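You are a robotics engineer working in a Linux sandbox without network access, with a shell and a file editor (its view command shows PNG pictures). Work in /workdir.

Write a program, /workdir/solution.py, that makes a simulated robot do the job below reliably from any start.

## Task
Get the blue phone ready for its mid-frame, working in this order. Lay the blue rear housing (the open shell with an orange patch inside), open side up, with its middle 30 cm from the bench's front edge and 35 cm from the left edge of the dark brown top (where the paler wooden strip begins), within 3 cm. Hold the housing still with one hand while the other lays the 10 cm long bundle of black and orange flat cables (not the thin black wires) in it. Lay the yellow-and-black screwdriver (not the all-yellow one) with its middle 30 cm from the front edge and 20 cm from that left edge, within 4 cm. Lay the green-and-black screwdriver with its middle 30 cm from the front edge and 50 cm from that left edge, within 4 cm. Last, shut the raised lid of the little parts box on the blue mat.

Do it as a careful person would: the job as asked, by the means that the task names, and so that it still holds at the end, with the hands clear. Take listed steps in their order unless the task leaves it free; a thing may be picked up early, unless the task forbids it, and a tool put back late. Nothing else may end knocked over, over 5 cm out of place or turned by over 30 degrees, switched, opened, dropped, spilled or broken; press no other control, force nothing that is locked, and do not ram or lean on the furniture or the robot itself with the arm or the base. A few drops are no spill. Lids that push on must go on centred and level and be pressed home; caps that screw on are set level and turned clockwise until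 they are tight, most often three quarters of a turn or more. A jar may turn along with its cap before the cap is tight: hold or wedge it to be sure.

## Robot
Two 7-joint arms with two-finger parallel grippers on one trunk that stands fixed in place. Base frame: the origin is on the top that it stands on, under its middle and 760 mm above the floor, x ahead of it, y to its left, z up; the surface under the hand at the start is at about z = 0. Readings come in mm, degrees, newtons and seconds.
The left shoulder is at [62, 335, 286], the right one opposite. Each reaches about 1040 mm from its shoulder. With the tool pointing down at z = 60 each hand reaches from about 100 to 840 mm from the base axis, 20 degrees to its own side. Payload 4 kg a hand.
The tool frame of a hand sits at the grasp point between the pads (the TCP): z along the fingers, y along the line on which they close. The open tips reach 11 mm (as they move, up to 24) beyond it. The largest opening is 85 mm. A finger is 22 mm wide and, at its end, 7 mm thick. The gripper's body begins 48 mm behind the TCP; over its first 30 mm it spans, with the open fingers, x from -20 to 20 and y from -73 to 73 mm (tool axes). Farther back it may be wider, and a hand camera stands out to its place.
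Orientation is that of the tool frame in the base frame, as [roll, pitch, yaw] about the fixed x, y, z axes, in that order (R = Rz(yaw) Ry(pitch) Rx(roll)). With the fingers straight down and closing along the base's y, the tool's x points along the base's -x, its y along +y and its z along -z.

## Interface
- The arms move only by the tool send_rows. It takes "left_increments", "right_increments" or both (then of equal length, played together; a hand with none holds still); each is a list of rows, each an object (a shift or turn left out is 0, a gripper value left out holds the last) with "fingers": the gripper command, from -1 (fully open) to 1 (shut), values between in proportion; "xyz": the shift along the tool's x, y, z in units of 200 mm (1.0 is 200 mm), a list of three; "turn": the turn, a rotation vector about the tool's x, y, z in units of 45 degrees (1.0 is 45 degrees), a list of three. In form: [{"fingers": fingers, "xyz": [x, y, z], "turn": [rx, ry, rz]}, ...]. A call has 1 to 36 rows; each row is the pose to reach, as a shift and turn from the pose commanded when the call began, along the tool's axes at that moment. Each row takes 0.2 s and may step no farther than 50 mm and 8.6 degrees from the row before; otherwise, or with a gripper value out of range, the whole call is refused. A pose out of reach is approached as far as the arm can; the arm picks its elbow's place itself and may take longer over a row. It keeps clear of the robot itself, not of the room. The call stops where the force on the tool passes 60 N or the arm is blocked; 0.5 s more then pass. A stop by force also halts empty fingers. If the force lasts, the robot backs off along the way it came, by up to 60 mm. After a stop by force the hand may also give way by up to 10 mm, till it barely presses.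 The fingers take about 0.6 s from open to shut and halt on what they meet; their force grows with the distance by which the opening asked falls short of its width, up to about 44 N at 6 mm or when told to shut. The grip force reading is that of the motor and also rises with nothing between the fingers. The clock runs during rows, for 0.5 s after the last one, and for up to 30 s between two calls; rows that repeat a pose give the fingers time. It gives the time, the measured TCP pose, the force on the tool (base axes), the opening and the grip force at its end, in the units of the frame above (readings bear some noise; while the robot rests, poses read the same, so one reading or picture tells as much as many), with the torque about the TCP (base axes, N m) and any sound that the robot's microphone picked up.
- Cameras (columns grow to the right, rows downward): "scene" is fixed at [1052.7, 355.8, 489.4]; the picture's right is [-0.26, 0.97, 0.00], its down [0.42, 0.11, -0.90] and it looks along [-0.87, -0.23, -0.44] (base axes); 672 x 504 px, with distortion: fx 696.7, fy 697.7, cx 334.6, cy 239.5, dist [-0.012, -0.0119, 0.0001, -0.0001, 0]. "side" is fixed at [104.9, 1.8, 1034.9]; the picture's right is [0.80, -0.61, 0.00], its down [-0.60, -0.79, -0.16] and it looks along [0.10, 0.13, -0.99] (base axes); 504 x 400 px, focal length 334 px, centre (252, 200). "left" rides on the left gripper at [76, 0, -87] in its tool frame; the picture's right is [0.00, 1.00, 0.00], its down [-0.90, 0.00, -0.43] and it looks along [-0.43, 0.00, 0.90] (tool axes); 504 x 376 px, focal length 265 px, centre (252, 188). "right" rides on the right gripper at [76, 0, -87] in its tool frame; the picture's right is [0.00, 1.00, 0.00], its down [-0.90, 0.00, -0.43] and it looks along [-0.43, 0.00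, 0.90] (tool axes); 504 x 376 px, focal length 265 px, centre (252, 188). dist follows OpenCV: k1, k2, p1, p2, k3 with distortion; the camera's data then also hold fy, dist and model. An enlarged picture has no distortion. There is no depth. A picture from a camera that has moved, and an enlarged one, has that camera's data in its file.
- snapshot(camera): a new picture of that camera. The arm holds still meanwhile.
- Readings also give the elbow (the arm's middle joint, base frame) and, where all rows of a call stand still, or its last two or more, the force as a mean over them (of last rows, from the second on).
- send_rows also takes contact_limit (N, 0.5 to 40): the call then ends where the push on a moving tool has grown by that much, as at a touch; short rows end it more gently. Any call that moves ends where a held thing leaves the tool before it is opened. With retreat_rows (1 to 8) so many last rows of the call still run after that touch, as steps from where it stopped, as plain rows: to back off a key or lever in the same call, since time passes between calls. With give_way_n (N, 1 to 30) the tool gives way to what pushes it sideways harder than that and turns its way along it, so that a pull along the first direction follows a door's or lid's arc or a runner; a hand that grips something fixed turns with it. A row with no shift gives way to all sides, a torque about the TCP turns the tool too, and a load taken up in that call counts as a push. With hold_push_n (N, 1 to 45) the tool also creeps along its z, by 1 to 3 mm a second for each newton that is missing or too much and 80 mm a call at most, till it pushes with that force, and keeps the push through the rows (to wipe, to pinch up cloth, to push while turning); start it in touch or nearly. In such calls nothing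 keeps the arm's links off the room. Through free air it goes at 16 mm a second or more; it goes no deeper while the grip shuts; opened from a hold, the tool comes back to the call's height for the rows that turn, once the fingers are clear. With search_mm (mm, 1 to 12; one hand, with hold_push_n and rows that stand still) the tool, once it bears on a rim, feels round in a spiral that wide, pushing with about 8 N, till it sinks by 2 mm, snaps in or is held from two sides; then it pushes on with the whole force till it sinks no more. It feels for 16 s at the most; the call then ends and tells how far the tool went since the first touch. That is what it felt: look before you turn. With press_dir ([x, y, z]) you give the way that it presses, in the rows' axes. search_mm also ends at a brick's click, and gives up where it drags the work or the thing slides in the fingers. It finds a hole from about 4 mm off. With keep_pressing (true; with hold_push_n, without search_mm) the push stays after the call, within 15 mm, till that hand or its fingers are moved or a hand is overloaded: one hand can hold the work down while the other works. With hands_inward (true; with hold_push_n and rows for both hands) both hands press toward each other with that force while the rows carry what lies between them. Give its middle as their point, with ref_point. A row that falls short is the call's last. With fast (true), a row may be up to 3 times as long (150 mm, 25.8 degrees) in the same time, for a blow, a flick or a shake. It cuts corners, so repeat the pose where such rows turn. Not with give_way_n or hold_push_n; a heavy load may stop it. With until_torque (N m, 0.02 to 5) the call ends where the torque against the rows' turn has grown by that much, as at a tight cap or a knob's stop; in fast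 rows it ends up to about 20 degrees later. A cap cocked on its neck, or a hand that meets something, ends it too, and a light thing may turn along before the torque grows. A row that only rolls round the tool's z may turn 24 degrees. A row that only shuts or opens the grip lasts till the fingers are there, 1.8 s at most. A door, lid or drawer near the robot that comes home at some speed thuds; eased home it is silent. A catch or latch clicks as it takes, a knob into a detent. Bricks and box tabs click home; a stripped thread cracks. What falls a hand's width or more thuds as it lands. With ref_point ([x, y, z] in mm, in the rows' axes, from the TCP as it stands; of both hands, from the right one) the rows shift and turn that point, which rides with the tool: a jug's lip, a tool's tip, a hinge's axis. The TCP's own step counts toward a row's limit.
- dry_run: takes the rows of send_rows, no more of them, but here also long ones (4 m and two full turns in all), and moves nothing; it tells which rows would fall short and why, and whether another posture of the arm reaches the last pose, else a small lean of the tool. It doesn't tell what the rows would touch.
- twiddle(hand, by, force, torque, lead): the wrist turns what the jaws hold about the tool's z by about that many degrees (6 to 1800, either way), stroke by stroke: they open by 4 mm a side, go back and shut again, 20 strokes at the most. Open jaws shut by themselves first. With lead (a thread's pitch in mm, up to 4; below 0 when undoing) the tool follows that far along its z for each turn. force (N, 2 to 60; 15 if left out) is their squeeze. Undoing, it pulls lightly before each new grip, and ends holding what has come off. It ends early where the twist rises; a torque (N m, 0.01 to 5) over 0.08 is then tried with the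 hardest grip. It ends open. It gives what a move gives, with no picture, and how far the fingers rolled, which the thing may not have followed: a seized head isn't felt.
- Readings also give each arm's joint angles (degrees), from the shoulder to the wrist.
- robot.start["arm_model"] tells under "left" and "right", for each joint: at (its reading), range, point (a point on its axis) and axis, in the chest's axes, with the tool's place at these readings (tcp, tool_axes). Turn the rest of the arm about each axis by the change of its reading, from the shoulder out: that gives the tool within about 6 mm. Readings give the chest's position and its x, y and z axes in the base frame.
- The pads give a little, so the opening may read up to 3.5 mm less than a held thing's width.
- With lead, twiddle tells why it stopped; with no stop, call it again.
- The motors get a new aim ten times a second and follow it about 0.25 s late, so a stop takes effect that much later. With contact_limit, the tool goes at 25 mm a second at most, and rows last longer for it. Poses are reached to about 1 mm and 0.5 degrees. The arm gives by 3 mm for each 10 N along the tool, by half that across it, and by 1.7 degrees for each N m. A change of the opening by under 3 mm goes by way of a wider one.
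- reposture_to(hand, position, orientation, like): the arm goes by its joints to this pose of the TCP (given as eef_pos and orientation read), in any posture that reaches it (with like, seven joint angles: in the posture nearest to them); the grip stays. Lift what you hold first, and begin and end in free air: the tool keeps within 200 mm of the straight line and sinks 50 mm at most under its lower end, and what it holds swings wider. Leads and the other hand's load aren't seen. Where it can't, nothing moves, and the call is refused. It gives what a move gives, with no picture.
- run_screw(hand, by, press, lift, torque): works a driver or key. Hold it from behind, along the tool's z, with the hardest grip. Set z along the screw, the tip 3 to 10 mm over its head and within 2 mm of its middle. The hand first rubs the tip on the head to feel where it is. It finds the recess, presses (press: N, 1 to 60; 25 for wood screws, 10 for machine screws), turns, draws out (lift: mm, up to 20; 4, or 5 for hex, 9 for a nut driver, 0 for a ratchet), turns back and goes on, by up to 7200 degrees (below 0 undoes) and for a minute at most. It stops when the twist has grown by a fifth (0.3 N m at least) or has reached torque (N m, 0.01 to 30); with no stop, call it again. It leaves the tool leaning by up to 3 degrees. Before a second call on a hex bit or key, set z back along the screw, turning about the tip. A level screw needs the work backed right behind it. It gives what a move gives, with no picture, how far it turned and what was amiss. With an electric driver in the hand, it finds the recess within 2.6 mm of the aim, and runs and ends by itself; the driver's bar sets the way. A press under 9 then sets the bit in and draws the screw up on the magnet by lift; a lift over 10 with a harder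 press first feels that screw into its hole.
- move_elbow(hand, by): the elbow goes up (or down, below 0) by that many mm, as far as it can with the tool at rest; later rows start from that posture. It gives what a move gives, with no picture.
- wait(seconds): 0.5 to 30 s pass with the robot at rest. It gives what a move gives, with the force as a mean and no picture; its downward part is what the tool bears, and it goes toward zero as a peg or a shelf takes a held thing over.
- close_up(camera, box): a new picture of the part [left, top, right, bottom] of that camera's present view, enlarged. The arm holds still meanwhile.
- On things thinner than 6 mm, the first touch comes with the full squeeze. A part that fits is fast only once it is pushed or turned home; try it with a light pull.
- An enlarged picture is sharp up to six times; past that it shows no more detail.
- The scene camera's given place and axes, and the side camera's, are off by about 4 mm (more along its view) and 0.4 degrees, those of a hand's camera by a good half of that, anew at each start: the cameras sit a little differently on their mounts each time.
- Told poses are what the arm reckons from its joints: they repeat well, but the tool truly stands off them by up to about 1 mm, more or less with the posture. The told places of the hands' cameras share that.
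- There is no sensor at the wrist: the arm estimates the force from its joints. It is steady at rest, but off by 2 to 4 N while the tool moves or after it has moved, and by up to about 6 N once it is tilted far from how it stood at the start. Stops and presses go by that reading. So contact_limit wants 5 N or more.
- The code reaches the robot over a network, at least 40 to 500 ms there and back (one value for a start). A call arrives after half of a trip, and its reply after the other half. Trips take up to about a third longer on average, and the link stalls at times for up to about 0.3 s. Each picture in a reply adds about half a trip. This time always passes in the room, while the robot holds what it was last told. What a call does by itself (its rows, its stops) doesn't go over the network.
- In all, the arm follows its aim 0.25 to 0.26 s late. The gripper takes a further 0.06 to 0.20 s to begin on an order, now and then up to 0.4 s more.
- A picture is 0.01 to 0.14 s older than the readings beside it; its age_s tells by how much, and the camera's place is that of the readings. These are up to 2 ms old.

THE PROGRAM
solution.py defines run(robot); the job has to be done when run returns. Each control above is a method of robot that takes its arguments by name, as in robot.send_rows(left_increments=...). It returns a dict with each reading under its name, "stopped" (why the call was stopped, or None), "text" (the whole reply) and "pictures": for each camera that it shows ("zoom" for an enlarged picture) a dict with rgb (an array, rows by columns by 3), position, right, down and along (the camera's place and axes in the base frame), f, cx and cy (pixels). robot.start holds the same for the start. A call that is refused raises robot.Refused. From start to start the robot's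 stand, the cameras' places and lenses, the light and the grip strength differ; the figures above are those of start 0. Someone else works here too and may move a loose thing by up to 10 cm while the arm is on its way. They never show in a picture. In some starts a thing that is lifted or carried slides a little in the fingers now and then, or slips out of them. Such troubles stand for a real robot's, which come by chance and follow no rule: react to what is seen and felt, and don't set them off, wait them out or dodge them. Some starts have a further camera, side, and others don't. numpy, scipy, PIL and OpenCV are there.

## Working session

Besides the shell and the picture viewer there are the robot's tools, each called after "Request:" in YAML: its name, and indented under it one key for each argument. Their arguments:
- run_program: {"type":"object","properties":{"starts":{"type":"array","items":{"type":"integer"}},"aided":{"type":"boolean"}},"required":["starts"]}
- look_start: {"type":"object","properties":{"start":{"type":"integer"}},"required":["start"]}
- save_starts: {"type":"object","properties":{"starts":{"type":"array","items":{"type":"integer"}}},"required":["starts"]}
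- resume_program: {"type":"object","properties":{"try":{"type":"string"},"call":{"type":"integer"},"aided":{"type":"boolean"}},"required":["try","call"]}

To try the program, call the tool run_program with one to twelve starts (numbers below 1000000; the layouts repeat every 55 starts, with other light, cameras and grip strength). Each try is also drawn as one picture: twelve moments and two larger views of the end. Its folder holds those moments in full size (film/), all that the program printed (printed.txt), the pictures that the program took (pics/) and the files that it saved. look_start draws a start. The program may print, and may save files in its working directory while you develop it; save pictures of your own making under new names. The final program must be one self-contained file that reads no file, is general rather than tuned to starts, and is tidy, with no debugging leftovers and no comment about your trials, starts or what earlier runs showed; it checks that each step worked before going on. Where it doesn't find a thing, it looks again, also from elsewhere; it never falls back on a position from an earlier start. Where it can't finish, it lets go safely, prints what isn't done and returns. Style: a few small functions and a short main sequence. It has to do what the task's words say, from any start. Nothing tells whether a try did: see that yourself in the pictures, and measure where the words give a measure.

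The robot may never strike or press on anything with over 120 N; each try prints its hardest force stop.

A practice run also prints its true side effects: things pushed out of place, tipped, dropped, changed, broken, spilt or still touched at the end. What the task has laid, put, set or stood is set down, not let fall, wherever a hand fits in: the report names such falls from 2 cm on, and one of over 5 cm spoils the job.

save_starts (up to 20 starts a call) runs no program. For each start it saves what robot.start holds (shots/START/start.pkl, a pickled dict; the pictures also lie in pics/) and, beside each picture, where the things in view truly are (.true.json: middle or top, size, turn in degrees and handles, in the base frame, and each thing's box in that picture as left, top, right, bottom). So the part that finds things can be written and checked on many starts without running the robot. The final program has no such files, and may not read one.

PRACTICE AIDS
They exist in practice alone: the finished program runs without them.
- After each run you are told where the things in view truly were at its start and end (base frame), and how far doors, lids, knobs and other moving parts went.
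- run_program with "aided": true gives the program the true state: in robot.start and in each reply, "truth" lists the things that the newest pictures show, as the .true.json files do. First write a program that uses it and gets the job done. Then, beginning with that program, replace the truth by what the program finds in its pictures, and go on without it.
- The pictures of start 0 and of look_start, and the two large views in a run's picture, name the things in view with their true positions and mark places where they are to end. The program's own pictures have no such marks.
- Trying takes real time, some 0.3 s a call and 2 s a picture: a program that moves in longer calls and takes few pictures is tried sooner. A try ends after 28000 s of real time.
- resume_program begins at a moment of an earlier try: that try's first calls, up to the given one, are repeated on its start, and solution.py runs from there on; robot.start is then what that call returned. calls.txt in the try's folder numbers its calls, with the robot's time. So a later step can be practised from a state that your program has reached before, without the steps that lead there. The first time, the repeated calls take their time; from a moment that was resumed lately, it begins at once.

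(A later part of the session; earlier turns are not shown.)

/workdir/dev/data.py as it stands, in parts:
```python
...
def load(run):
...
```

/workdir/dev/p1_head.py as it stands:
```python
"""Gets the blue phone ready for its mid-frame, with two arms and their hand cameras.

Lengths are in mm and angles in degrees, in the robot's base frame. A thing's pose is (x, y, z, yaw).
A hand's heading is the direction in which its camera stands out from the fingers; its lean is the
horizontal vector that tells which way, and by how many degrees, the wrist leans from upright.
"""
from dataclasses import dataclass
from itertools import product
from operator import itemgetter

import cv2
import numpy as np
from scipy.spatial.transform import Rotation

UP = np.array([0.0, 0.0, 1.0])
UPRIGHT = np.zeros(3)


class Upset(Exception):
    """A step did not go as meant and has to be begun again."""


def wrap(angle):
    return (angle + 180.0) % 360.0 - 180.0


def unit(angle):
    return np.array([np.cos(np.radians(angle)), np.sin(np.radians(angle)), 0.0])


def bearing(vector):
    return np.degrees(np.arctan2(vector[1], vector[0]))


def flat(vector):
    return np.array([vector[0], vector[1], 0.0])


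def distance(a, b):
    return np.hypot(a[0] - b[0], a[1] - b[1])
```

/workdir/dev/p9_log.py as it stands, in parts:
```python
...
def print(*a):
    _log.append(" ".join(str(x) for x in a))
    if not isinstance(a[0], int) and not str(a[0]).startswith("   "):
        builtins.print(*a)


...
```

```bash
cd /workdir; cut -c1-220 runs/011_start3/log.txt | head -190
```

```text
1 2s L [527.0, 536.4, 270.6] [180, 0, -180] F [0, 0, 0] w 85.1 q [-2, 32, 37, 75, -19, 79, -141]
2 8s L [384.8, 530.9, 298.7] [180, 0, 35] F [-1, 0, -1] w 85.1 q [-22, 11, 12, 96, -2, 73, 0]
3 9s L [380.9, 529.6, 300.6] [180, 0, 30] F [-1, 0, -1] w 85.1 q [-23, 10, 11, 96, -2, 74, 5]
4 11s L [380.5, 529.6, 300.1] [180, 0, 30] F [-1, 1, -1] w 0.0 q [-23, 10, 11, 96, -2, 73, 5]
5 snapshot left
      truth blue rear housing [326.0, 290.0, 10.0] 48.0 4
      truth flex cable bundle [518.0, 222.0, 12.0] 93.0 11
      truth yellow precision screwdriver [371.0, 165.0, 10.0] -156.0 1
      truth green precision screwdriver [375.0, 121.0, 10.0] -6.0 1
      truth left mat lid [569.0, 85.0, 29.0] 142.0 None
6 18s R [299.7, -169.7, 299.7] [-180, 0, 30] F [0, 1, 2] w 85.1 q [44, -2, 11, 110, 0, 72, -4]
7 19s R [299.7, -169.7, 299.6] [180, 0, 30] F [0, 1, 2] w 85.1 q [45, -2, 11, 110, 0, 72, -4]
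8 22s R [300.1, -170.0, 300.5] [180, 0, 30] F [-1, 1, 1] w 0.0 q [44, -2, 11, 110, 0, 72, -4]
9 snapshot right
10 25s R [150.0, -140.8, 330.4] [180, 25, 0] F [0, -1, 0] w 0.0 q [46, -1, 6, 109, -16, 92, -38]
11 27s R [150.1, -140.8, 330.3] [180, 25, 0] F [0, -1, 1] w 85.1 q [46, -1, 6, 109, -16, 92, -38]
12 snapshot right
13 30s L [299.9, 469.6, 269.8] [180, 10, 10] F [0, 0, 1] w 0.0 q [-20, 6, 8, 109, 2, 75, 17]
14 32s L [300.0, 469.7, 269.7] [180, 10, 10] F [0, 0, 1] w 85.1 q [-20, 6, 8, 109, 2, 75, 17]
15 snapshot left
16 35s L [380.0, 529.9, 300.3] [-180, 0, 30] F [0, 0, -1] w 85.1 q [-22, 10, 12, 96, -2, 74, 4]
17 38s R [420.4, 190.2, 229.8] [-180, 0, 0] F [-1, -1, 1] w 85.1 q [59, 49, 11, 45, -8, 86, -52]
18 snapshot right
      match housing 0.86  [326. 291.  48.] err 0.5 0.4 0.0
19 43s R [304.1, 266.1, 109.8] [180, 0, 48] F [0, -1, 0] w 85.1 q [68, 56, 0, 54, 0, 71, -19]
20 snapshot right
      match housing 0.86  [326. 290.  47.] err 0.3 0.0 -1.0
21 46s R [303.8, 266.9, 48.7] [-180, 0, 47] F [0, -1, 2] w 85.1 q [68, 60, 2, 57, -2, 64, -20]
22 snapshot right
      match housing 0.83  [326. 290.  48.] err 0.0 -0.5 -0.5
23 52s R [305.6, 265.9, 12.6] [-180, 0, 47] F [0, 0, 3] w 85.1 q [68, 62, 2, 58, -2, 60, -20] touch
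24 52s R [304.8, 266.2, 17.0] [-180, 0, 47] F [0, 0, 0] w 85.1 q [68, 62, 2, 58, -2, 60, -20]
25 54s R [304.8, 266.8, 17.7] [-180, 0, 47] F [-1, 2, 0] w 75.2 q [68, 62, 2, 58, -2, 60, -20]
26 56s R [304.2, 266.1, 53.4] [-180, 0, 47] F [0, 1, 2] w 75.2 q [68, 59, 2, 57, -2, 64, -20]
27 59s R [105.0, 114.5, 53.8] [180, 0, -15] F [0, 0, 0] w 75.2 q [96, 39, 17, 106, -17, 38, -83]
28 64s R [104.9, 115.2, 15.3] [180, 0, -15] F [2, -1, 4] w 75.2 q [94, 43, 15, 107, -19, 33, -82] touch
29 66s R [104.9, 115.2, 15.2] [180, 0, -15] F [2, 0, 1] w 85.1 q [94, 43, 15, 107, -19, 33, -82]
30 68s R [105.0, 114.6, 110.5] [-180, 0, -15] F [1, -1, 0] w 85.1 q [97, 33, 19, 103, -14, 46, -86]
31 69s R [166.1, 105.8, 200.4] [-180, 0, 0] F [1, 0, 3] w 85.1 q [88, 25, 17, 96, -8, 60, -68]
32 snapshot right
      truth blue rear housing [136.0, 107.0, 4.0] -15.0 0
      match housing 0.82  [136. 108. 346.] err -0.2 1.1 1.0
33 74s R [299.3, -169.2, 300.6] [-180, 0, 30] F [0, 0, 0] w 85.1 q [60, -2, 26, 110, 1, 72, -5]
34 77s L [419.2, 189.6, 229.9] [-180, 0, 0] F [0, 0, 0] w 85.1 q [13, 16, -11, 104, 4, 61, -25]
35 snapshot left
      match cable b 0.91  [525. 222.  94.] err -0.2 -6.6 0.5
36 82s L [517.3, 222.0, 109.5] [180, 0, -86] F [0, 0, 1] w 85.1 q [-4, 38, -27, 97, 21, 50, 55]
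37 snapshot left
      match cable b 0.90  [520. 220.  94.] err -1.7 -1.4 1.0
38 84s L [513.3, 220.4, 59.8] [-180, 0, -86] F [0, 0, 0] w 85.1 q [-2, 42, -24, 101, 24, 42, 52]
39 86s L [513.3, 220.5, 60.0] [-180, 0, -86] F [0, 1, 0] w 44.4 q [-2, 42, -24, 101, 24, 42, 52]
40 snapshot left
      match cable b 0.88  [520. 223.  94.] err 0.4 -2.0 0.5
41 90s L [513.0, 221.8, 29.6] [-180, 0, -86] F [-1, 0, 2] w 44.4 q [-1, 45, -22, 102, 25, 38, 51] touch
42 91s L [512.9, 221.9, 31.5] [-180, 0, -86] F [0, 0, 0] w 44.4 q [-1, 45, -22, 102, 25, 38, 51]
43 93s L [512.7, 221.9, 31.7] [-180, 0, -86] F [0, 1, 0] w 26.9 q [-1, 45, -22, 102, 25, 38, 51]
44 95s L [513.0, 221.9, 68.5] [-180, 0, -86] F [0, 2, 0] w 26.9 q [-3, 41, -24, 101, 23, 43, 53]
45 97s L [311.8, 255.6, 68.2] [180, 0, -125] F [0, 0, 0] w 26.9 q [-9, 27, -33, 138, 36, 24, 70]
46 104s R [329.0, -43.8, 199.2] [-169, -28, 142] F [0, 0, 1] w 85.1 q [36, 32, 8, 92, -25, 81, 127]
47 105s R [328.9, -43.5, 200.8] [-169, -28, 142] F [1, 0, 0] w 85.1 q [36, 32, 8, 92, -24, 80, 126]
48 107s R [204.2, 92.2, 89.7] [-180, -45, 166] F [-1, -1, 1] w 85.1 q [42, 50, -7, 92, -37, 67, 142]
49 snapshot right
      truth flex cable bundle [317.0, 251.0, 48.0] 54.0 9
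      match housing 0.86  [140. 106. 346.] err 4.2 0.5 1.5
50 109s R [208.7, 89.6, 45.0] [-180, -45, 166] F [-1, -1, 0] w 85.1 q [42, 55, -6, 92, -37, 64, 146]
51 snapshot right
      match housing 0.84  [141. 106. 347.] err 4.7 0.7 2.0
52 115s R [209.1, 90.3, 15.4] [-180, -45, 166] F [-2, -1, -1] w 85.1 q [42, 59, -6, 91, -37, 62, 148] touch
53 116s R [208.9, 90.1, 19.4] [-180, -45, 166] F [-1, 0, -1] w 85.1 q [42, 58, -6, 92, -37, 62, 147]
54 118s R [210.3, 89.3, 24.6] [180, -45, 166] F [0, -5, 12] w 0.0 q [41, 58, -6, 92, -37, 62, 147]
Trouble: the fingers don't hold the housing
55 120s R [210.3, 89.4, 24.6] [180, -45, 166] F [0, -5, 12] w 0.0 q [41, 58, -6, 92, -37, 62, 147]
56 124s L [312.1, 255.6, 29.5] [180, 0, -125] F [0, 1, 2] w 26.9 q [1, 32, -20, 140, 46, 14, 61] touch
57 126s L [312.2, 255.5, 29.5] [180, 0, -125] F [0, 0, 0] w 44.4 q [1, 32, -20, 140, 46, 14, 61]
58 128s L [311.6, 255.5, 110.3] [180, 0, -125] F [-1, 1, 0] w 44.4 q [-19, 21, -44, 134, 26, 33, 80]
59 134s L [375.4, 513.2, 288.1] [180, 0, 20] F [0, 1, 1] w 44.4 q [-42, 10, -14, 99, 2, 71, 7]
60 136s L [380.5, 530.0, 299.8] [-180, 0, 30] F [1, 1, 0] w 44.4 q [-42, 11, -12, 96, 2, 73, -1]
61 137s R [210.3, 89.4, 24.7] [180, -45, 166] F [-2, -2, 1] w 0.0 q [41, 58, -6, 92, -37, 62, 147]
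62 139s R [210.5, 89.4, 24.8] [180, -45, 166] F [-2, -2, 1] w 85.1 q [41, 58, -6, 92, -37, 62, 147]
63 141s R [210.6, 89.2, 110.3] [180, -45, 166] F [-2, -1, -2] w 85.1 q [42, 48, -6, 92, -36, 70, 141]
64 148s R [284.5, -120.5, 263.0] [-172, 3, 56] F [0, 0, 2] w 85.1 q [60, 7, 27, 109, -10, 71, 27]
65 150s R [300.2, -170.0, 300.9] [-180, 0, 30] F [0, 0, 0] w 85.1 q [61, -2, 26, 110, 1, 72, -5]
66 153s R [164.7, 106.2, 197.7] [180, 0, 0] F [0, -1, 2] w 85.1 q [88, 26, 17, 96, -8, 60, -69]
67 snapshot right
      truth blue rear housing [99.0, 89.0, 4.0] 12.0 0
      truth flex cable bundle [316.0, 252.0, 9.0] 54.0 4
      match housing 0.44 LOW [ 275. -152.   81.] err 121.7 -272.3 69.0
68 156s R [195.8, 36.0, 160.2] [180, 0, 0] F [0, -1, 0] w 85.1 q [82, 22, 17, 110, -8, 50, -61]
69 snapshot right
      match housing 0.85  [101.  89.  12.] err 2.3 -0.7 -0.5
70 159s R [121.0, 88.8, 170.1] [-180, 0, 0] F [3, 1, 2] w 85.1 q [94, 24, 17, 103, -9, 53, -73]
71 snapshot right
      match housing 0.78  [100.  90.  12.] err 1.4 0.7 0.0
72 162s R [69.5, 84.1, 110.2] [180, 16, 12] F [0, 0, 1] w 85.1 q [81, 33, 5, 105, -22, 52, -50]
73 snapshot right
      match housing 0.74  [97. 90. 12.] err -1.6 1.7 0.5
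74 164s R [82.0, 86.6, 48.5] [-180, 8, 13] F [1, 1, 0] w 85.1 q [86, 38, 7, 109, -19, 38, -52]
75 snapshot right
      match housing 0.79  [101.  89.  12.] err 1.6 -0.7 -0.5
76 170s R [84.7, 85.9, 12.4] [-180, 8, 13] F [1, -1, 2] w 85.1 q [84, 42, 5, 110, -20, 33, -50] touch
77 171s R [84.7, 85.6, 16.6] [-180, 8, 13] F [1, 0, 2] w 85.1 q [84, 42, 5, 110, -20, 33, -50]
78 173s R [84.9, 85.7, 16.9] [-180, 8, 13] F [-1, -1, 1] w 75.2 q [84, 42, 5, 110, -20, 33, -50]
79 174s R [84.6, 85.3, 52.9] [-180, 8, 13] F [0, -1, 1] w 75.2 q [86, 37, 7, 109, -19, 38, -52]
80 177s R [120.7, 111.7, 52.6] [180, 8, -15] F [-1, -1, 0] w 75.2 q [85, 39, 13, 107, -26, 39, -69]
81 182s R [120.5, 111.3, 16.9] [-180, 8, -15] F [-2, -1, 1] w 75.2 q [84, 43, 11, 108, -29, 33, -66] touch
82 184s R [120.2, 110.6, 17.0] [-180, 8, -15] F [-1, 0, 1] w 85.1 q [84, 43, 10, 108, -29, 33, -66]
83 185s R [120.4, 110.6, 110.2] [-180, 8, -15] F [-1, -1, 0] w 85.1 q [87, 32, 16, 105, -23, 46, -73]
84 187s R [166.1, 107.8, 200.0] [180, 0, 0] F [-1, 1, 1] w 85.1 q [89, 26, 18, 95, -9, 61, -68]
85 snapshot right
      truth blue rear housing [134.0, 107.0, 4.0] -16.0 0
      match housing 0.80  [135. 108. 345.] err 0.4 0.8 1.0
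86 192s R [299.9, -170.3, 299.6] [-180, 0, 30] F [0, 2, 1] w 85.1 q [61, -2, 26, 110, 1, 72, -4]
87 195s L [331.4, 255.5, 169.7] [-180, 0, 0] F [-1, 0, 0] w 44.4 q [-11, 10, -30, 126, 7, 45, -24]
88 196s L [332.0, 255.5, 169.8] [180, 0, 0] F [-1, 0, 0] w 84.9 q [-11, 10, -30, 126, 7, 45, -23]
89 snapshot left
      match cable b 0.69 LOW [322. 250.  57.] err 2.0 -5.4 3.0
90 198s L [382.0, 255.3, 169.6] [-180, 0, 0] F [-1, 0, 0] w 84.9 q [-12, 17, -30, 118, 11, 48, -25]
91 snapshot left
      match cable b 0.81  [321. 250.  57.] err 1.2 -4.8 3.0
92 202s L [314.2, 254.2, 110.4] [-180, 0, 57] F [0, 0, 0] w 84.9 q [4, 16, -15, 135, 8, 30, -82]
93 snapshot left
      match cable b 0.89  [318. 253.  58.] err 1.8 -1.3 3.5
94 204s L [312.6, 256.4, 59.9] [-180, 0, 58] F [0, 0, 1] w 84.9 q [8, 25, -9, 139, 12, 18, -86]
95 206s L [312.6, 256.4, 60.0] [-180, 0, 57] F [0, 0, 1] w 43.7 q [8, 24, -9, 139, 12, 18, -86]
96 snapshot left
      match cable b 0.90  [318. 252.  56.] err 1.2 -1.6 2.5
97 211s L [313.1, 255.1, 23.9] [-180, 0, 57] F [0, 1, 1] w 43.7 q [13, 32, -4, 140, 14, 8, -88] touch
98 212s L [311.5, 256.4, 26.5] [-180, 0, 57] F [0, 0, 0] w 43.9 q [12, 31, -4, 140, 14, 9, -88]
99 214s L [311.6, 256.4, 26.6] [-180, 0, 57] F [0, 1, 0] w 26.0 q [12, 31, -4, 140, 14, 9, -88]
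100 215s L [311.9, 256.3, 62.7] [180, 0, 58] F [0, 0, 1] w 26.0 q [9, 24, -9, 139, 11, 18, -85]
101 222s L [311.2, 256.2, 62.9] [-180, 0, -90] F [0, 0, 1] w 26.0 q [-20, 33, -49, 138, 55, 30, 16]
102 224s L [310.8, 255.2, 63.0] [-180, 0, -125] F [-1, 0, 1] w 26.0 q [-25, 37, -57, 138, 60, 36, 44]
103 231s R [328.0, -44.1, 199.8] [-169, -28, 142] F [-1, 0, 2] w 85.1 q [36, 32, 9, 92, -25, 81, 126]
104 233s R [201.3, 89.3, 89.9] [-180, -45, 165] F [0, -2, 2] w 85.1 q [42, 49, -6, 94, -37, 66, 143]
105 snapshot right
      truth flex cable bundle [306.0, 260.0, 46.0] -129.0 5
      match housing 0.86  [138. 107. -15.] err 3.8 0.7 1.0
106 235s R [205.5, 89.1, 44.1] [-180, -45, 165] F [-2, 1, -1] w 85.1 q [42, 55, -6, 94, -39, 63, 147]
107 snapshot right
      match housing 0.85  [139. 106. 346.] err 4.7 0.4 1.5
108 241s R [206.5, 87.5, 15.5] [-180, -45, 165] F [-2, -2, 1] w 85.1 q [41, 58, -6, 93, -39, 61, 148] touch
109 242s R [206.3, 87.7, 18.5] [-180, -45, 165] F [-1, 0, -1] w 85.1 q [41, 58, -6, 93, -39, 61, 148]
110 244s R [207.7, 87.5, 24.5] [180, -46, 165] F [1, -5, 13] w 0.0 q [41, 58, -6, 93, -38, 62, 148]
Trouble: the fingers don't hold the housing
111 246s R [207.7, 87.5, 24.5] [180, -46, 165] F [1, -5, 13] w 0.0 q [41, 58, -6, 93, -38, 62, 148]
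112 250s L [310.4, 254.7, 28.6] [-180, 0, -125] F [0, 0, 1] w 26.0 q [-17, 41, -48, 140, 74, 31, 32] touch
113 252s L [310.6, 254.8, 28.6] [-180, 0, -125] F [0, 0, 0] w 44.4 q [-17, 41, -48, 140, 74, 31, 32]
114 253s L [310.9, 256.0, 110.1] [180, 0, -125] F [0, 0, 0] w 44.4 q [-34, 32, -69, 134, 46, 43, 57]
115 260s L [376.0, 511.9, 288.6] [180, 0, 21] F [0, 0, 1] w 44.4 q [-68, 14, -47, 99, 11, 72, -2]
116 261s L [379.6, 530.1, 300.4] [-180, 0, 30] F [0, -1, 0] w 44.4 q [-67, 15, -44, 95, 11, 74, -9]
117 263s R [207.7, 87.5, 24.6] [180, -45, 165] F [0, 0, -1] w 0.0 q [41, 57, -6, 93, -38, 61, 148]
118 265s R [207.8, 87.6, 24.7] [180, -45, 165] F [0, -1, 0] w 85.1 q [41, 57, -7, 93, -38, 61, 148]
119 267s R [208.3, 87.2, 109.6] [180, -45, 165] F [-2, -1, 0] w 85.1 q [41, 48, -6, 93, -37, 69, 142]
120 274s R [283.6, -121.3, 263.9] [-171, 3, 56] F [-2, 1, 1] w 85.1 q [59, 6, 26, 109, -10, 71, 27]
121 276s R [299.7, -169.6, 300.6] [180, 0, 30] F [0, 0, 0] w 85.1 q [60, -2, 26, 110, 1, 72, -5]
122 279s R [167.0, 106.5, 198.1] [180, 0, 0] F [0, -2, 1] w 85.1 q [89, 26, 18, 96, -9, 60, -68]
123 snapshot right
      truth blue rear housing [104.0, 101.0, 4.0] -3.0 0
      truth flex cable bundle [305.0, 261.0, 8.0] -127.0 12
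      match housing 0.44 LOW [ 272. -153.   80.] err 180.8 -245.0 83.0
124 282s R [195.9, 37.2, 160.9] [-180, 0, 0] F [0, 0, 2] w 85.1 q [83, 22, 18, 110, -9, 49, -60]
125 snapshot right
      match housing 0.81  [107. 101.  -4.] err 2.6 -0.2 -0.5
126 285s R [126.7, 100.6, 169.6] [180, 0, 0] F [1, 0, 0] w 85.1 q [92, 26, 16, 101, -9, 55, -73]
127 snapshot right
      match housing 0.74  [105. 102. 357.] err 1.0 1.4 0.0
128 288s R [73.0, 103.7, 110.1] [-180, 0, -3] F [0, 2, 1] w 85.1 q [99, 31, 15, 106, -11, 44, -81]
129 snapshot right
      match housing 0.85  [103. 102.  -2.] err -1.3 1.3 1.0
130 290s R [86.7, 102.7, 48.1] [180, 0, -2] F [0, -2, 1] w 85.1 q [94, 38, 12, 109, -13, 35, -76]
131 snapshot right
      match housing 0.85  [105. 100. 357.] err 1.1 -0.6 0.0
132 296s R [89.4, 101.6, 10.8] [180, 0, -2] F [1, -1, 3] w 85.1 q [93, 42, 10, 110, -15, 29, -75] touch
133 296s R [89.2, 101.4, 15.7] [-180, 0, -2] F [-2, -1, 0] w 85.1 q [93, 42, 10, 110, -14, 30, -75]
134 298s R [89.2, 101.4, 15.9] [-180, 0, -2] F [0, 0, 0] w 75.2 q [93, 42, 10, 110, -14, 30, -75]
135 300s R [88.9, 101.2, 51.9] [-180, 0, -2] F [1, 1, 0] w 75.2 q [94, 37, 12, 109, -13, 35, -76]
136 301s R [121.0, 111.2, 51.4] [180, 0, -15] F [0, 0, 1] w 75.2 q [93, 39, 16, 106, -16, 38, -82]
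137 306s R [119.8, 111.2, 16.6] [180, 0, -15] F [0, -1, 2] w 75.2 q [91, 43, 14, 107, -17, 33, -81] touch
138 308s R [119.8, 111.2, 16.5] [180, 0, -15] F [0, 1, 1] w 85.1 q [91, 43, 14, 107, -17, 33, -81]
139 310s R [120.0, 110.9, 109.9] [180, 0, -15] F [1, -1, 2] w 85.1 q [94, 33, 18, 103, -13, 46, -85]
140 311s R [166.1, 106.3, 200.8] [180, 0, 0] F [1, 0, 2] w 85.1 q [87, 25, 16, 96, -8, 60, -69]
141 snapshot right
      truth blue rear housing [134.0, 108.0, 4.0] -15.0 0
      match housing 0.81  [135. 108. 346.] err 0.7 0.5 0.5
142 315s R [299.4, -170.7, 297.8] [-180, 0, 30] F [-1, 1, 0] w 85.1 q [59, -2, 25, 111, 1, 72, -4]
143 318s L [330.1, 254.0, 169.7] [-180, 0, 0] F [0, 1, 0] w 44.4 q [-32, 15, -56, 126, 17, 46, -35]
144 320s L [330.2, 254.2, 169.8] [-180, 0, 0] F [0, 0, 0] w 85.1 q [-32, 15, -56, 126, 17, 46, -35]
145 snapshot left
      match cable b 0.81  [310. 260. 235.] err -2.5 5.0 2.0
146 324s L [315.4, 257.1, 109.7] [-180, 0, 55] F [0, 0, 1] w 85.1 q [-13, 19, -34, 134, 20, 32, -93]
```

```bash
cd /workdir; cut -c1-220 runs/011_start3/log.txt | sed -n '191,400p' | grep -v "^[0-9]* snapshot" | sed -e 's/ q \[[^]]*\]//' | head -170
```

```text
      match cable b 0.78  [307. 263. 236.] err -2.8 0.9 2.5
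148 326s L [313.2, 258.5, 60.0] [180, 0, 55] F [0, 1, 0] w 85.1
149 328s L [313.2, 258.5, 60.1] [180, 0, 55] F [0, 1, 0] w 44.4
      match cable b 0.81  [306. 262. 233.] err -2.0 0.3 0.0
151 333s L [312.8, 258.7, 23.7] [180, 0, 55] F [0, 0, 1] w 44.4 touch
152 334s L [311.6, 257.6, 27.0] [180, 0, 55] F [1, 0, 0] w 44.4
153 336s L [311.5, 257.7, 26.8] [180, 0, 55] F [1, 0, 1] w 27.6
154 337s L [311.3, 257.7, 62.6] [180, 0, 55] F [0, -1, 0] w 27.6
155 344s L [311.8, 256.8, 62.1] [-180, 0, -91] F [0, 1, 1] w 27.6
156 346s L [310.9, 256.2, 62.8] [180, 0, -125] F [1, 2, 0] w 27.6
157 353s R [327.9, -43.3, 199.9] [-169, -28, 142] F [-1, 0, 1] w 85.1
158 356s R [203.2, 91.7, 90.5] [180, -45, 166] F [-2, 0, 0] w 85.1
      truth flex cable bundle [317.0, 254.0, 44.0] 52.0 13
      match housing 0.86  [138. 107. 344.] err 3.7 -0.0 -0.5
160 358s R [204.4, 87.8, 45.0] [180, -45, 164] F [-1, 0, 0] w 85.1
      match housing 0.85  [139. 107. 346.] err 5.2 0.2 1.5
162 363s R [207.0, 88.9, 15.4] [-180, -45, 164] F [-1, -1, 0] w 85.1 touch
163 364s R [206.2, 87.6, 19.0] [-180, -45, 164] F [-2, 0, 1] w 85.1
164 366s R [207.9, 87.6, 24.6] [-180, -45, 164] F [-1, -1, 8] w 0.0 stopped in row 4 (right hand): the held thing left the tool; the commanded pose is now the measured one
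Trouble: stopped in row 4 (right hand): the held thing left the tool; the commanded pose is now the measured one
165 367s R [207.9, 87.5, 24.6] [-180, -45, 164] F [0, 0, 7] w 0.0
166 372s L [311.2, 255.9, 27.8] [180, 0, -125] F [-1, 1, 2] w 27.6 touch
167 374s L [311.2, 255.9, 27.7] [180, 0, -125] F [-1, 1, 1] w 43.7
168 375s L [310.9, 255.7, 109.9] [180, 0, -125] F [0, 0, -1] w 43.7
169 382s L [376.0, 513.3, 288.1] [180, 0, 20] F [0, 0, 0] w 43.7
170 383s L [380.1, 529.5, 299.6] [-180, 0, 30] F [-1, 0, 0] w 43.7
171 385s R [207.9, 87.5, 24.6] [-180, -45, 164] F [-1, 1, 1] w 0.0
172 387s R [207.9, 87.4, 24.9] [-180, -45, 164] F [-1, 0, 0] w 85.1
173 389s R [208.4, 87.2, 109.6] [180, -45, 164] F [-2, 1, 0] w 85.1
174 396s R [285.1, -127.1, 267.8] [-173, 3, 53] F [-1, -1, 1] w 85.1
175 398s R [300.0, -170.0, 300.2] [180, 0, 30] F [0, 2, 0] w 85.1
176 401s R [165.7, 107.5, 200.7] [-180, 0, 0] F [1, -1, 2] w 85.1
      truth blue rear housing [111.0, 124.0, 4.0] -23.0 0
      truth flex cable bundle [316.0, 254.0, 10.0] 52.0 5
      match housing 0.44 LOW [ 273. -152.   78.] err 257.4 -190.6 101.0
178 403s R [196.3, 35.9, 160.0] [180, 0, 0] F [1, 1, 2] w 85.1
      match housing 0.76  [115. 122. 336.] err 4.2 -0.1 -0.5
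180 407s R [134.7, 122.4, 170.4] [-180, 0, 0] F [1, -2, 0] w 85.1
      match housing 0.79  [112. 125. 338.] err 0.7 1.2 1.0
182 414s R [86.1, 135.7, 114.0] [180, 0, 148] F [1, -1, 0] w 85.1
183 415s R [82.3, 137.3, 109.5] [-180, 0, 158] F [1, 0, 1] w 85.1
      match housing 0.87  [108. 125. 337.] err -3.6 -0.0 0.0
185 418s R [93.2, 131.7, 49.0] [-180, 0, 157] F [-1, 1, 0] w 85.1
      match housing 0.85  [107. 125. 337.] err -4.1 -0.1 0.0
187 423s R [91.8, 132.3, 10.7] [180, 0, 157] F [0, 0, 1] w 85.1 touch
188 424s R [93.4, 131.5, 15.5] [180, 0, 157] F [0, -1, 1] w 85.1
189 426s R [93.3, 131.6, 15.8] [180, 0, 157] F [1, -1, 1] w 74.8
190 427s R [92.6, 131.1, 51.5] [180, 0, 157] F [1, 1, -1] w 74.8
191 434s R [142.2, 105.9, 51.7] [-180, 0, 10] F [0, -1, 2] w 74.8
192 436s R [151.7, 102.8, 51.0] [180, 0, -15] F [2, -1, 0] w 74.8
193 441s R [151.5, 103.2, 15.9] [180, 0, -15] F [1, 1, 2] w 74.8 touch
194 443s R [151.5, 103.2, 15.9] [180, 0, -15] F [0, 0, 2] w 85.1
195 444s R [150.9, 103.2, 110.0] [180, 0, -15] F [-2, 0, 0] w 85.1
196 446s R [166.1, 106.5, 200.4] [-180, 0, 0] F [-1, 1, 1] w 85.1
      truth blue rear housing [133.0, 108.0, 4.0] 165.0 0
      match housing 0.49 LOW [226. 110.  16.] err -89.5 -26.3 -148.5
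198 449s R [196.2, 36.5, 159.7] [180, 0, 0] F [0, 0, 3] w 85.1
      match housing 0.79  [135. 107. 164.] err -2.1 0.1 -0.5
200 453s R [299.7, -170.0, 300.4] [-180, 0, 30] F [-1, 1, 1] w 85.1
201 456s L [330.5, 256.3, 169.6] [-180, 0, 0] F [0, 1, 0] w 43.7
202 458s L [330.5, 256.5, 169.7] [-180, 0, 0] F [0, 1, 1] w 84.9
      match cable b 0.72 LOW [321. 254.  56.] err 3.1 -4.3 3.5
204 460s L [381.8, 255.4, 169.8] [180, 0, 0] F [0, 0, -1] w 84.9
      match cable b 0.83  [320. 253.  56.] err 1.7 -4.0 3.5
206 464s L [314.5, 257.1, 110.4] [-180, 0, 56] F [0, 0, 0] w 85.1
      match cable b 0.89  [319. 256.  56.] err 2.8 -1.1 3.5
208 465s L [312.0, 259.5, 59.9] [-180, 0, 56] F [0, 2, 1] w 85.1
209 467s L [312.0, 259.6, 60.0] [180, 0, 56] F [1, 1, 1] w 43.9
      match cable b 0.89  [318. 255.  56.] err 2.5 -1.0 3.5
211 472s L [313.1, 259.2, 23.9] [180, 0, 56] F [0, 0, 1] w 43.9 touch
212 473s L [312.8, 259.4, 26.7] [180, 0, 56] F [0, 0, 0] w 43.9
213 475s L [312.8, 259.1, 26.5] [-180, 0, 56] F [0, 0, 1] w 26.0
214 477s L [312.5, 260.0, 63.0] [-180, 0, 56] F [0, 0, 0] w 26.0
215 483s L [311.9, 255.3, 62.6] [180, 0, -91] F [0, 0, 1] w 26.0
216 486s L [310.8, 256.2, 63.0] [-180, 0, -125] F [-1, 1, 0] w 26.0
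217 492s R [328.4, -45.0, 199.9] [-169, -28, 142] F [-2, 0, 2] w 85.1
218 493s R [328.4, -44.2, 199.9] [-169, -28, 142] F [-1, -2, 1] w 85.1
219 496s R [201.7, 89.4, 88.9] [-180, -45, 164] F [-3, -1, -1] w 85.1
      truth flex cable bundle [307.0, 262.0, 47.0] -130.0 7
      match housing 0.58 LOW [208.  91. -13.] err -77.2 -2.9 -178.0
Trouble: the housing is not where it was
221 498s R [202.0, 89.1, 89.2] [-180, -45, 164] F [-2, -2, 0] w 85.1
222 503s L [310.6, 255.5, 28.1] [-180, 0, -125] F [0, 1, 1] w 25.5 touch
223 504s L [310.6, 255.5, 28.1] [-180, 0, -125] F [0, 1, 0] w 43.9
224 506s L [310.7, 255.4, 110.5] [-180, 0, -125] F [0, 0, 0] w 43.9
225 513s L [375.7, 513.7, 286.4] [180, 0, 20] F [-1, 1, 1] w 43.9
226 514s L [380.1, 529.4, 300.6] [-180, 0, 30] F [0, -1, 0] w 43.9
227 516s R [202.0, 89.2, 89.2] [-180, -45, 164] F [-2, -1, 0] w 85.1
228 517s R [202.2, 88.3, 110.1] [-180, -45, 164] F [-1, 0, -1] w 85.1
229 524s R [284.3, -126.2, 268.1] [-173, 3, 52] F [0, 1, 0] w 85.1
230 526s R [299.7, -169.9, 300.7] [180, 0, 30] F [1, 0, 1] w 85.1
231 529s R [165.3, 107.1, 199.2] [180, 0, 0] F [2, -1, 0] w 85.1
      truth flex cable bundle [306.0, 263.0, 9.0] -131.0 7
      match housing 0.50 LOW [226. 110.  17.] err -89.3 -26.5 -148.0
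233 531s R [196.2, 36.3, 160.2] [-180, 0, 0] F [1, -1, 1] w 85.1
      match housing 0.80  [135. 107. 164.] err -2.1 0.0 -1.0
235 535s R [299.9, -170.9, 299.7] [-180, 0, 30] F [-1, 0, 1] w 85.1
236 538s L [329.7, 255.9, 169.5] [-180, 0, 0] F [-1, 1, 0] w 43.9
237 540s L [329.9, 256.1, 169.6] [-180, 0, 0] F [-1, 1, 0] w 84.9
      match cable b 0.77  [312. 262. 230.] err -3.4 5.0 1.0
239 544s L [317.7, 258.0, 109.5] [-180, 0, 50] F [0, 1, 1] w 84.9
      match cable b 0.66 LOW [309. 265. 228.] err -3.7 1.1 -1.5
241 546s L [314.0, 260.5, 60.6] [180, 0, 48] F [1, 2, 2] w 85.1
242 548s L [314.5, 260.5, 59.8] [180, 0, 48] F [0, 2, 1] w 43.9
      match cable b 0.81  [309. 264. 233.] err -3.0 1.7 4.0
244 549s L [315.7, 259.9, 59.6] [180, 0, 53] F [0, 2, 1] w 43.9
      match cable b 0.83  [309. 264. 233.] err -2.2 1.4 4.0
246 555s L [313.3, 259.3, 23.8] [180, 0, 53] F [0, 0, 1] w 43.9 touch
247 556s L [314.4, 259.8, 26.4] [180, 0, 53] F [0, 0, 0] w 43.9
248 557s L [314.5, 259.8, 26.4] [180, 0, 53] F [0, 0, 1] w 27.6
249 559s L [314.5, 259.9, 62.9] [180, 0, 53] F [-1, 0, 0] w 27.6
250 565s L [311.7, 255.1, 63.0] [-180, 0, -95] F [0, 1, 0] w 27.6
251 568s L [311.5, 255.7, 62.9] [180, 0, -125] F [0, 0, 0] w 27.6
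252 574s R [328.5, -44.1, 199.1] [-169, -28, 142] F [0, 0, 0] w 85.1
253 577s R [201.1, 87.1, 89.6] [-180, -45, 164] F [-1, 0, -1] w 85.1
      truth flex cable bundle [319.0, 254.0, 45.0] 49.0 9
      match housing 0.58 LOW [208.  88. 345.] err -77.2 0.1 -180.0
Trouble: the housing is not where it was
255 579s R [201.4, 87.1, 89.9] [-180, -45, 164] F [0, 0, 0] w 85.1
256 584s L [310.9, 255.8, 26.0] [180, 0, -125] F [0, 0, 2] w 27.6 touch
257 585s L [311.0, 255.7, 26.0] [180, 0, -125] F [0, -1, 0] w 43.7
258 587s L [310.2, 255.5, 109.7] [180, 0, -125] F [1, 0, -1] w 43.7
259 594s L [379.9, 521.3, 293.8] [180, 0, 25] F [0, 1, 1] w 43.7
260 595s L [380.2, 530.5, 299.9] [-180, 0, 30] F [0, 0, 0] w 43.7
261 597s R [201.4, 87.0, 89.9] [-180, -45, 164] F [-2, -2, 0] w 85.1
262 598s R [201.6, 86.9, 110.0] [-180, -45, 164] F [0, -2, -1] w 85.1
263 604s R [284.1, -127.3, 268.2] [-173, 3, 52] F [0, 0, 0] w 85.1
264 607s R [300.3, -169.4, 300.8] [180, 0, 31] F [3, 1, 1] w 85.1
265 610s R [166.4, 107.4, 198.9] [180, 0, 0] F [0, 0, 0] w 85.1
      truth flex cable bundle [318.0, 254.0, 10.0] 50.0 4
      match housing 0.49 LOW [227. 110.  16.] err -90.0 -26.4 -149.0
267 612s R [195.5, 35.8, 160.1] [-180, 0, 0] F [1, 0, 2] w 85.1
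      match housing 0.80  [137. 107. 164.] err -4.3 -0.1 -1.0
269 616s R [299.3, -170.1, 301.4] [180, 0, 30] F [-1, 0, 1] w 85.1
270 619s L [331.8, 254.7, 169.3] [-180, 0, 0] F [-1, 0, 0] w 43.7
271 621s L [331.8, 254.9, 169.4] [-180, 0, 0] F [-1, 1, 0] w 85.1
      match cable b 0.64 LOW [323. 253.  54.] err 3.0 -4.4 4.0
273 623s L [381.1, 256.2, 169.4] [180, 0, 0] F [-2, 0, 0] w 85.1
      match cable b 0.79  [322. 253.  54.] err 1.7 -3.3 4.5
275 627s L [316.3, 256.9, 110.9] [-180, 0, 54] F [0, 0, 0] w 85.1
      match cable b 0.90  [320. 255.  53.] err 2.4 -0.9 3.0
277 629s L [314.2, 259.4, 59.4] [-180, 0, 53] F [1, 1, -1] w 85.1
278 630s L [313.8, 259.8, 59.2] [180, 0, 53] F [1, 1, 0] w 44.4
      match cable b 0.89  [320. 255.  54.] err 2.5 -0.8 3.5
280 636s L [315.2, 259.4, 23.7] [180, 0, 53] F [0, 1, 0] w 44.4 touch
281 637s L [314.6, 259.6, 26.5] [180, 0, 53] F [0, 0, -1] w 44.4
282 638s L [314.7, 259.5, 26.3] [180, 0, 53] F [0, 0, 0] w 26.0
283 640s L [314.0, 259.8, 62.4] [180, 0, 53] F [-1, -1, 0] w 26.0
284 647s L [313.9, 255.7, 62.7] [-180, 0, -95] F [0, 1, 1] w 26.0
285 649s L [313.5, 254.6, 62.3] [180, 0, -125] F [0, 1, 0] w 26.0
286 656s R [330.3, -44.1, 199.1] [-169, -28, 142] F [-1, -2, -1] w 85.1
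287 656s R [330.3, -45.1, 200.1] [-169, -28, 142] F [-1, 0, 1] w 85.1
288 659s R [204.5, 87.9, 90.2] [180, -45, 164] F [-2, -2, 0] w 85.1
      truth flex cable bundle [309.0, 260.0, 45.0] -129.0 5
      match housing 0.57 LOW [207.  92. 348.] err -75.5 -3.5 -177.0
Trouble: the housing is not where it was
290 661s R [204.8, 87.7, 90.4] [180, -45, 164] F [-3, -2, 0] w 85.1
291 666s L [313.5, 254.1, 29.1] [180, 0, -125] F [0, 0, 2] w 25.5 touch
292 667s L [313.5, 254.1, 29.1] [180, 0, -125] F [0, 0, 0] w 43.9
293 669s L [313.2, 254.6, 110.0] [180, 0, -125] F [-1, 1, 0] w 43.9
294 676s L [376.9, 512.9, 288.5] [180, 0, 20] F [0, 0, 0] w 43.9
295 677s L [379.6, 529.3, 299.0] [-180, 0, 30] F [1, 0, 0] w 43.9
296 679s R [204.8, 87.7, 90.4] [180, -45, 164] F [0, -3, 0] w 85.1
297 680s R [205.0, 87.5, 110.3] [180, -44, 164] F [-2, 0, -3] w 85.1
298 686s R [285.1, -126.6, 267.8] [-173, 3, 52] F [1, 0, 1] w 85.1
299 688s R [299.3, -169.8, 300.6] [-180, 0, 30] F [0, 1, 1] w 85.1
300 692s R [166.2, 106.3, 197.6] [180, 0, 0] F [0, 0, 2] w 85.1
      truth flex cable bundle [308.0, 261.0, 9.0] -128.0 7
      match housing 0.49 LOW [226. 110.  16.] err -89.6 -26.2 -149.0
302 694s R [195.1, 35.9, 160.9] [180, 0, 0] F [0, 0, 2] w 85.1
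```

```bash
cd /workdir; cat dev/data.py dev/mont.py; sed -n 1,80p dev/evalm.py; python3 - <<'E'
import pickle
d=pickle.load(open('runs/011_start3/shots.pkl','rb'))
for t in d['truth0']: print(t)
E
```

```text
import pickle,glob,cv2,numpy as np
def load(run):
    d=pickle.load(open(run+'/shots.pkl','rb'))
    out=[]
    for s in d['shots']:
        cam=s['camera']; p=dict(s['pictures'].get(cam) or s['pictures']['zoom'])
        p['rgb']=cv2.imdecode(p['rgb'],1)
        for k in ('position','right','down','along'): p[k]=np.array(p[k],float)
        st=s['state'] or {}
        p['opening']=st.get(cam+'_gripper_width',85); p['state']=st; p['camera']=cam; p['call']=s['call']; p['run']=run
        p['truth']={t['name']:t for t in (s.get('truth') or [])}; p['truth0']={t['name']:t for t in (d['truth0'] or [])}
        out.append(p)
    return out
def runs(pat='runs/*'): return sorted(r[:-10] for r in glob.glob(pat+'/shots.pkl'))
def bgr(p): return p['rgb'][...,::-1].copy()
def calib(p):
    im=p['rgb'].astype('f4'); g=im[226:250].mean((0,2))
    k=np.zeros(41); x=np.abs(np.arange(-20,21)); k[(x>=3)&(x<=9)]=1/14; k[x<=1]=-.5/3; k[(x>=15)&(x<=18)]=-.5/8
    c=np.convolve(g,k,'same'); i=232+np.argmax(c[232:273])
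    pad=im[226:250][:,i+np.r_[-9:-3,4:10]].reshape(-1,3).mean(0)
    return (i-251.5)*115/265, pad.max()/pad
def balanced(run):
    d=load(run); cal={p['camera']:calib(p) for p in d[:2]}
    for p in d:
        e,g=cal[p['camera']]
        p['raw']=p['rgb']; p['rgb']=np.clip(p['rgb']*g,0,255).astype('u1'); p['position']=p['position']-e*p['right']
    return d
NAMES=dict(h="blue rear housing",c="flex cable bundle",y="yellow precision screwdriver",g="green precision screwdriver",l="left mat lid")
def tpose(p,k):
    t=p['truth'].get(NAMES[k])
    if t is None: return None
    return np.array([t['pivot'][0],t['centre'][1],12,0] if k=='l' else t['centre']+[t['yaw']],float)
def pix(p,P):
    d=np.asarray(P)[:3]-p['position']; return p['cx']+p['f']*(d@p['right'])/(d@p['along']), p['cy']+p['f']*(d@p['down'])/(d@p['along']), d@p['along']
import cv2,numpy as np,sys
def mont(paths,out,cols=3,w=504,h=376):
    ims=[]
    for p in paths:
        i=cv2.imread(p) if isinstance(p,str) else p
        s=min(w/i.shape[1],h/i.shape[0]); i=cv2.resize(i,None,fx=s,fy=s,interpolation=cv2.INTER_AREA if s<1 else cv2.INTER_CUBIC)
        c=np.zeros((h,w,3),np.uint8); c[:i.shape[0],:i.shape[1]]=i[:h,:w]
        if isinstance(p,str): cv2.putText(c,p.split('/')[-1][:-4],(3,14),0,0.5,(0,255,255),1)
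        ims.append(c)
    while len(ims)%cols: ims.append(np.zeros((h,w,3),np.uint8))
    cv2.imwrite(out,np.vstack([np.hstack(ims[i:i+cols]) for i in range(0,len(ims),cols)]))
if __name__=='__main__':
    d=sys.argv[1]; mont([f'{d}/pics/{n}.png' for n in sys.argv[2:]],'/workdir/v/a.png')
import sys,time; sys.path.insert(0,'dev')
from data import *
exec(''.join(open('dev/'+f).read() for f in ('p1_head.py','p2_see.py','p2_things.py')))
T=dict(h=HOUSING,c=CABLES,y=YELLOW,g=GREEN,l=LID)
def prep(p):
    p['colours']=colour_maps(p['rgb'])
    row,col=np.indices(p['rgb'].shape[:2])
    p['clear']=np.float32((row<205)|((row<340)&(abs(col-p['cx'])<p['f']*(p['opening']/2-1)/125)))
    return p
def draw(p,th,pose,pat=None):
    im=bgr(p)
    for c,w,pts in pat or th.patterns[0]:
        for P in place_points(pose,pts)[0]:
            u,v,_=pix(p,P); cv2.circle(im,(int(u),int(v)),0,(0,255,0) if w>0 else (255,0,255),-1)
    return im
if __name__=='__main__':
    ks=sys.argv[1]; D=[p for r in runs(sys.argv[2]) for p in balanced(r)[2:]]
    from mont import mont
    for k in ks:
        th=T[k]; R=[]; t0=time.time()
        for p in D:
            prep(p); s,pose=max((best_fit(p,th,pt) for pt in th.patterns),key=lambda f:f[0]); q=tpose(p,k); del p['colours'],p['clear']
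            if k=='l' and q is not None and p['truth'][NAMES[k]]['now']<100: q=None
            vis=False; e=None
            if q is not None:
                u,v,z=pix(p,q); vis=abs(u-252)<170 and 25<v<190 and z<400 and q[2]<25
                if pose is not None:
                    d=pose-q; e=(d[:2]@unit(q[3])[:2],d[:2]@unit(q[3]+90)[:2],wrap(d[3]),z)
            ok=e is not None and np.hypot(e[0],e[1])<15+max(0,q[2]-15)*1.5 and abs(e[2])<15
            R.append((s,ok,vis,e,p,pose))
        print(k,'time/pic %.2f'%((time.time()-t0)/len(D)))
        good=[r for r in R if r[1] and r[2]]; bad=sorted([r for r in R if not r[1] and r[5] is not None],key=lambda r:-r[0]); miss=[r for r in R if r[2] and not r[1]]
        print('  true scores',len(good),np.percentile([r[0] for r in good],[0,5,25,50,100]).round(2),' missed',len(miss))
        print('  false top',[(round(float(r[0]),2),r[4]['run'][5:],r[4]['call']) for r in bad[:6]])
        for lo,hi in ((0,170),(170,260),(260,500)):
            E=np.array([r[3][:3] for r in R if r[1] and r[0]>th.least and lo<=r[3][3]<hi and tpose(r[4],k)[2]<25])
            if len(E): print('  depth',lo,hi,len(E),'mean',E.mean(0).round(1),'sd',E.std(0).round(1),'max',abs(E).max(0).round(1))
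        show=sorted(good,key=lambda r:r[0])[:4]+miss[:4]+bad[:4]
        ims=[]
        for r in show:
            im=draw(r[4],th,r[5]) if r[5] is not None else bgr(r[4]); cv2.putText(im,f"{r[0]:.2f} {r[1]} {r[4]['run'][5:]} {r[4]['call']}",(5,370),0,.6,(0,255,255),2); ims.append(im)
        mont(ims,f'v/{k}.png',cols=4)
{'name': 'blue rear housing', 'centre': [326.0, 290.0, 10.0], 'size': [154.0, 75.0, 8.0], 'yaw': 48.0, 'tilt': 4, 'foot_top_z': [2.0, 18.0]}
{'name': 'repair bench', 'top': [194.0, -183.0, 0.0], 'size': [1265.0, 704.0], 'yaw': -90.0}
{'name': 'flex cable bundle', 'centre': [518.0, 222.0, 12.0], 'size': [104.0, 40.0, 8.0], 'yaw': 93.0, 'tilt': 11, 'foot_top_z': [1.0, 22.0]}
{'name': 'yellow precision screwdriver', 'centre': [371.0, 165.0, 10.0], 'size': [125.0, 18.0, 18.0], 'yaw': -156.0, 'tilt': 1, 'foot_top_z': [0.0, 20.0]}
{'name': 'green precision screwdriver', 'centre': [375.0, 121.0, 10.0], 'size': [125.0, 18.0, 18.0], 'yaw': -6.0, 'tilt': 1, 'foot_top_z': [0.0, 20.0]}
{'name': 'left mat lid', 'centre': [569.0, 85.0, 29.0], 'handles': [[592.0, 85.0, 47.0]], 'moves': 'turns', 'axis': [0.0, 1.0, 0.0], 'pivot': [547.0, 107.0, 12.0], 'now': 142.0, 'shut_open': [0.0, 142.0]}
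{'name': 'small shield can', 'centre': [501.0, 499.0, 28.0], 'size': [8.0, 7.0, 3.0], 'yaw': -24.0, 'tilt': 0, 'foot_top_z': [27.0, 30.0]}
{'name': 'rusty vibration motor', 'centre': [496.0, 484.0, 30.0], 'size': [38.0, 12.0, 6.0], 'yaw': -163.0, 'tilt': 0, 'foot_top_z': [27.0, 33.0]}
{'name': 'small shield can', 'centre': [489.0, 496.0, 28.0], 'size': [8.0, 7.0, 3.0], 'yaw': -48.0, 'tilt': 0, 'foot_top_z': [27.0, 30.0]}
{'name': 'earpiece speaker', 'centre': [517.0, 468.0, 33.0], 'size': [17.0, 12.0, 4.0], 'yaw': -19.0, 'tilt': 0, 'foot_top_z': [31.0, 35.0]}
{'name': 'earpiece speaker', 'centre': [515.0, 470.0, 29.0], 'size': [17.0, 13.0, 4.0], 'yaw': -29.0, 'tilt': 0, 'foot_top_z': [27.0, 31.0]}
{'name': 'small shield can', 'centre': [499.0, 473.0, 28.0], 'size': [8.0, 7.0, 3.0], 'yaw': -78.0, 'tilt': 0, 'foot_top_z': [27.0, 30.0]}
{'name': 'round speaker magnet', 'centre': [502.0, 485.0, 14.0], 'size': [67.0, 67.0, 26.0], 'yaw': -88.0, 'tilt': 0, 'foot_top_z': [1.0, 27.0]}
{'name': 'white phone frame', 'centre': [526.0, 617.0, 21.0], 'size': [148.0, 72.0, 6.0], 'yaw': 15.0, 'tilt': 0, 'foot_top_z': [18.0, 25.0]}
{'name': 'solder wire spool', 'centre': [525.0, 430.0, 14.0], 'size': [44.0, 29.0, 28.0], 'yaw': -138.0, 'tilt': 0, 'foot_top_z': [0.0, 28.0]}
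{'name': 'teal phone body', 'centre': [517.0, 687.0, 39.0], 'size': [156.0, 74.0, 8.0], 'yaw': 5.0, 'tilt': 2, 'foot_top_z': [31.0, 47.0]}
```

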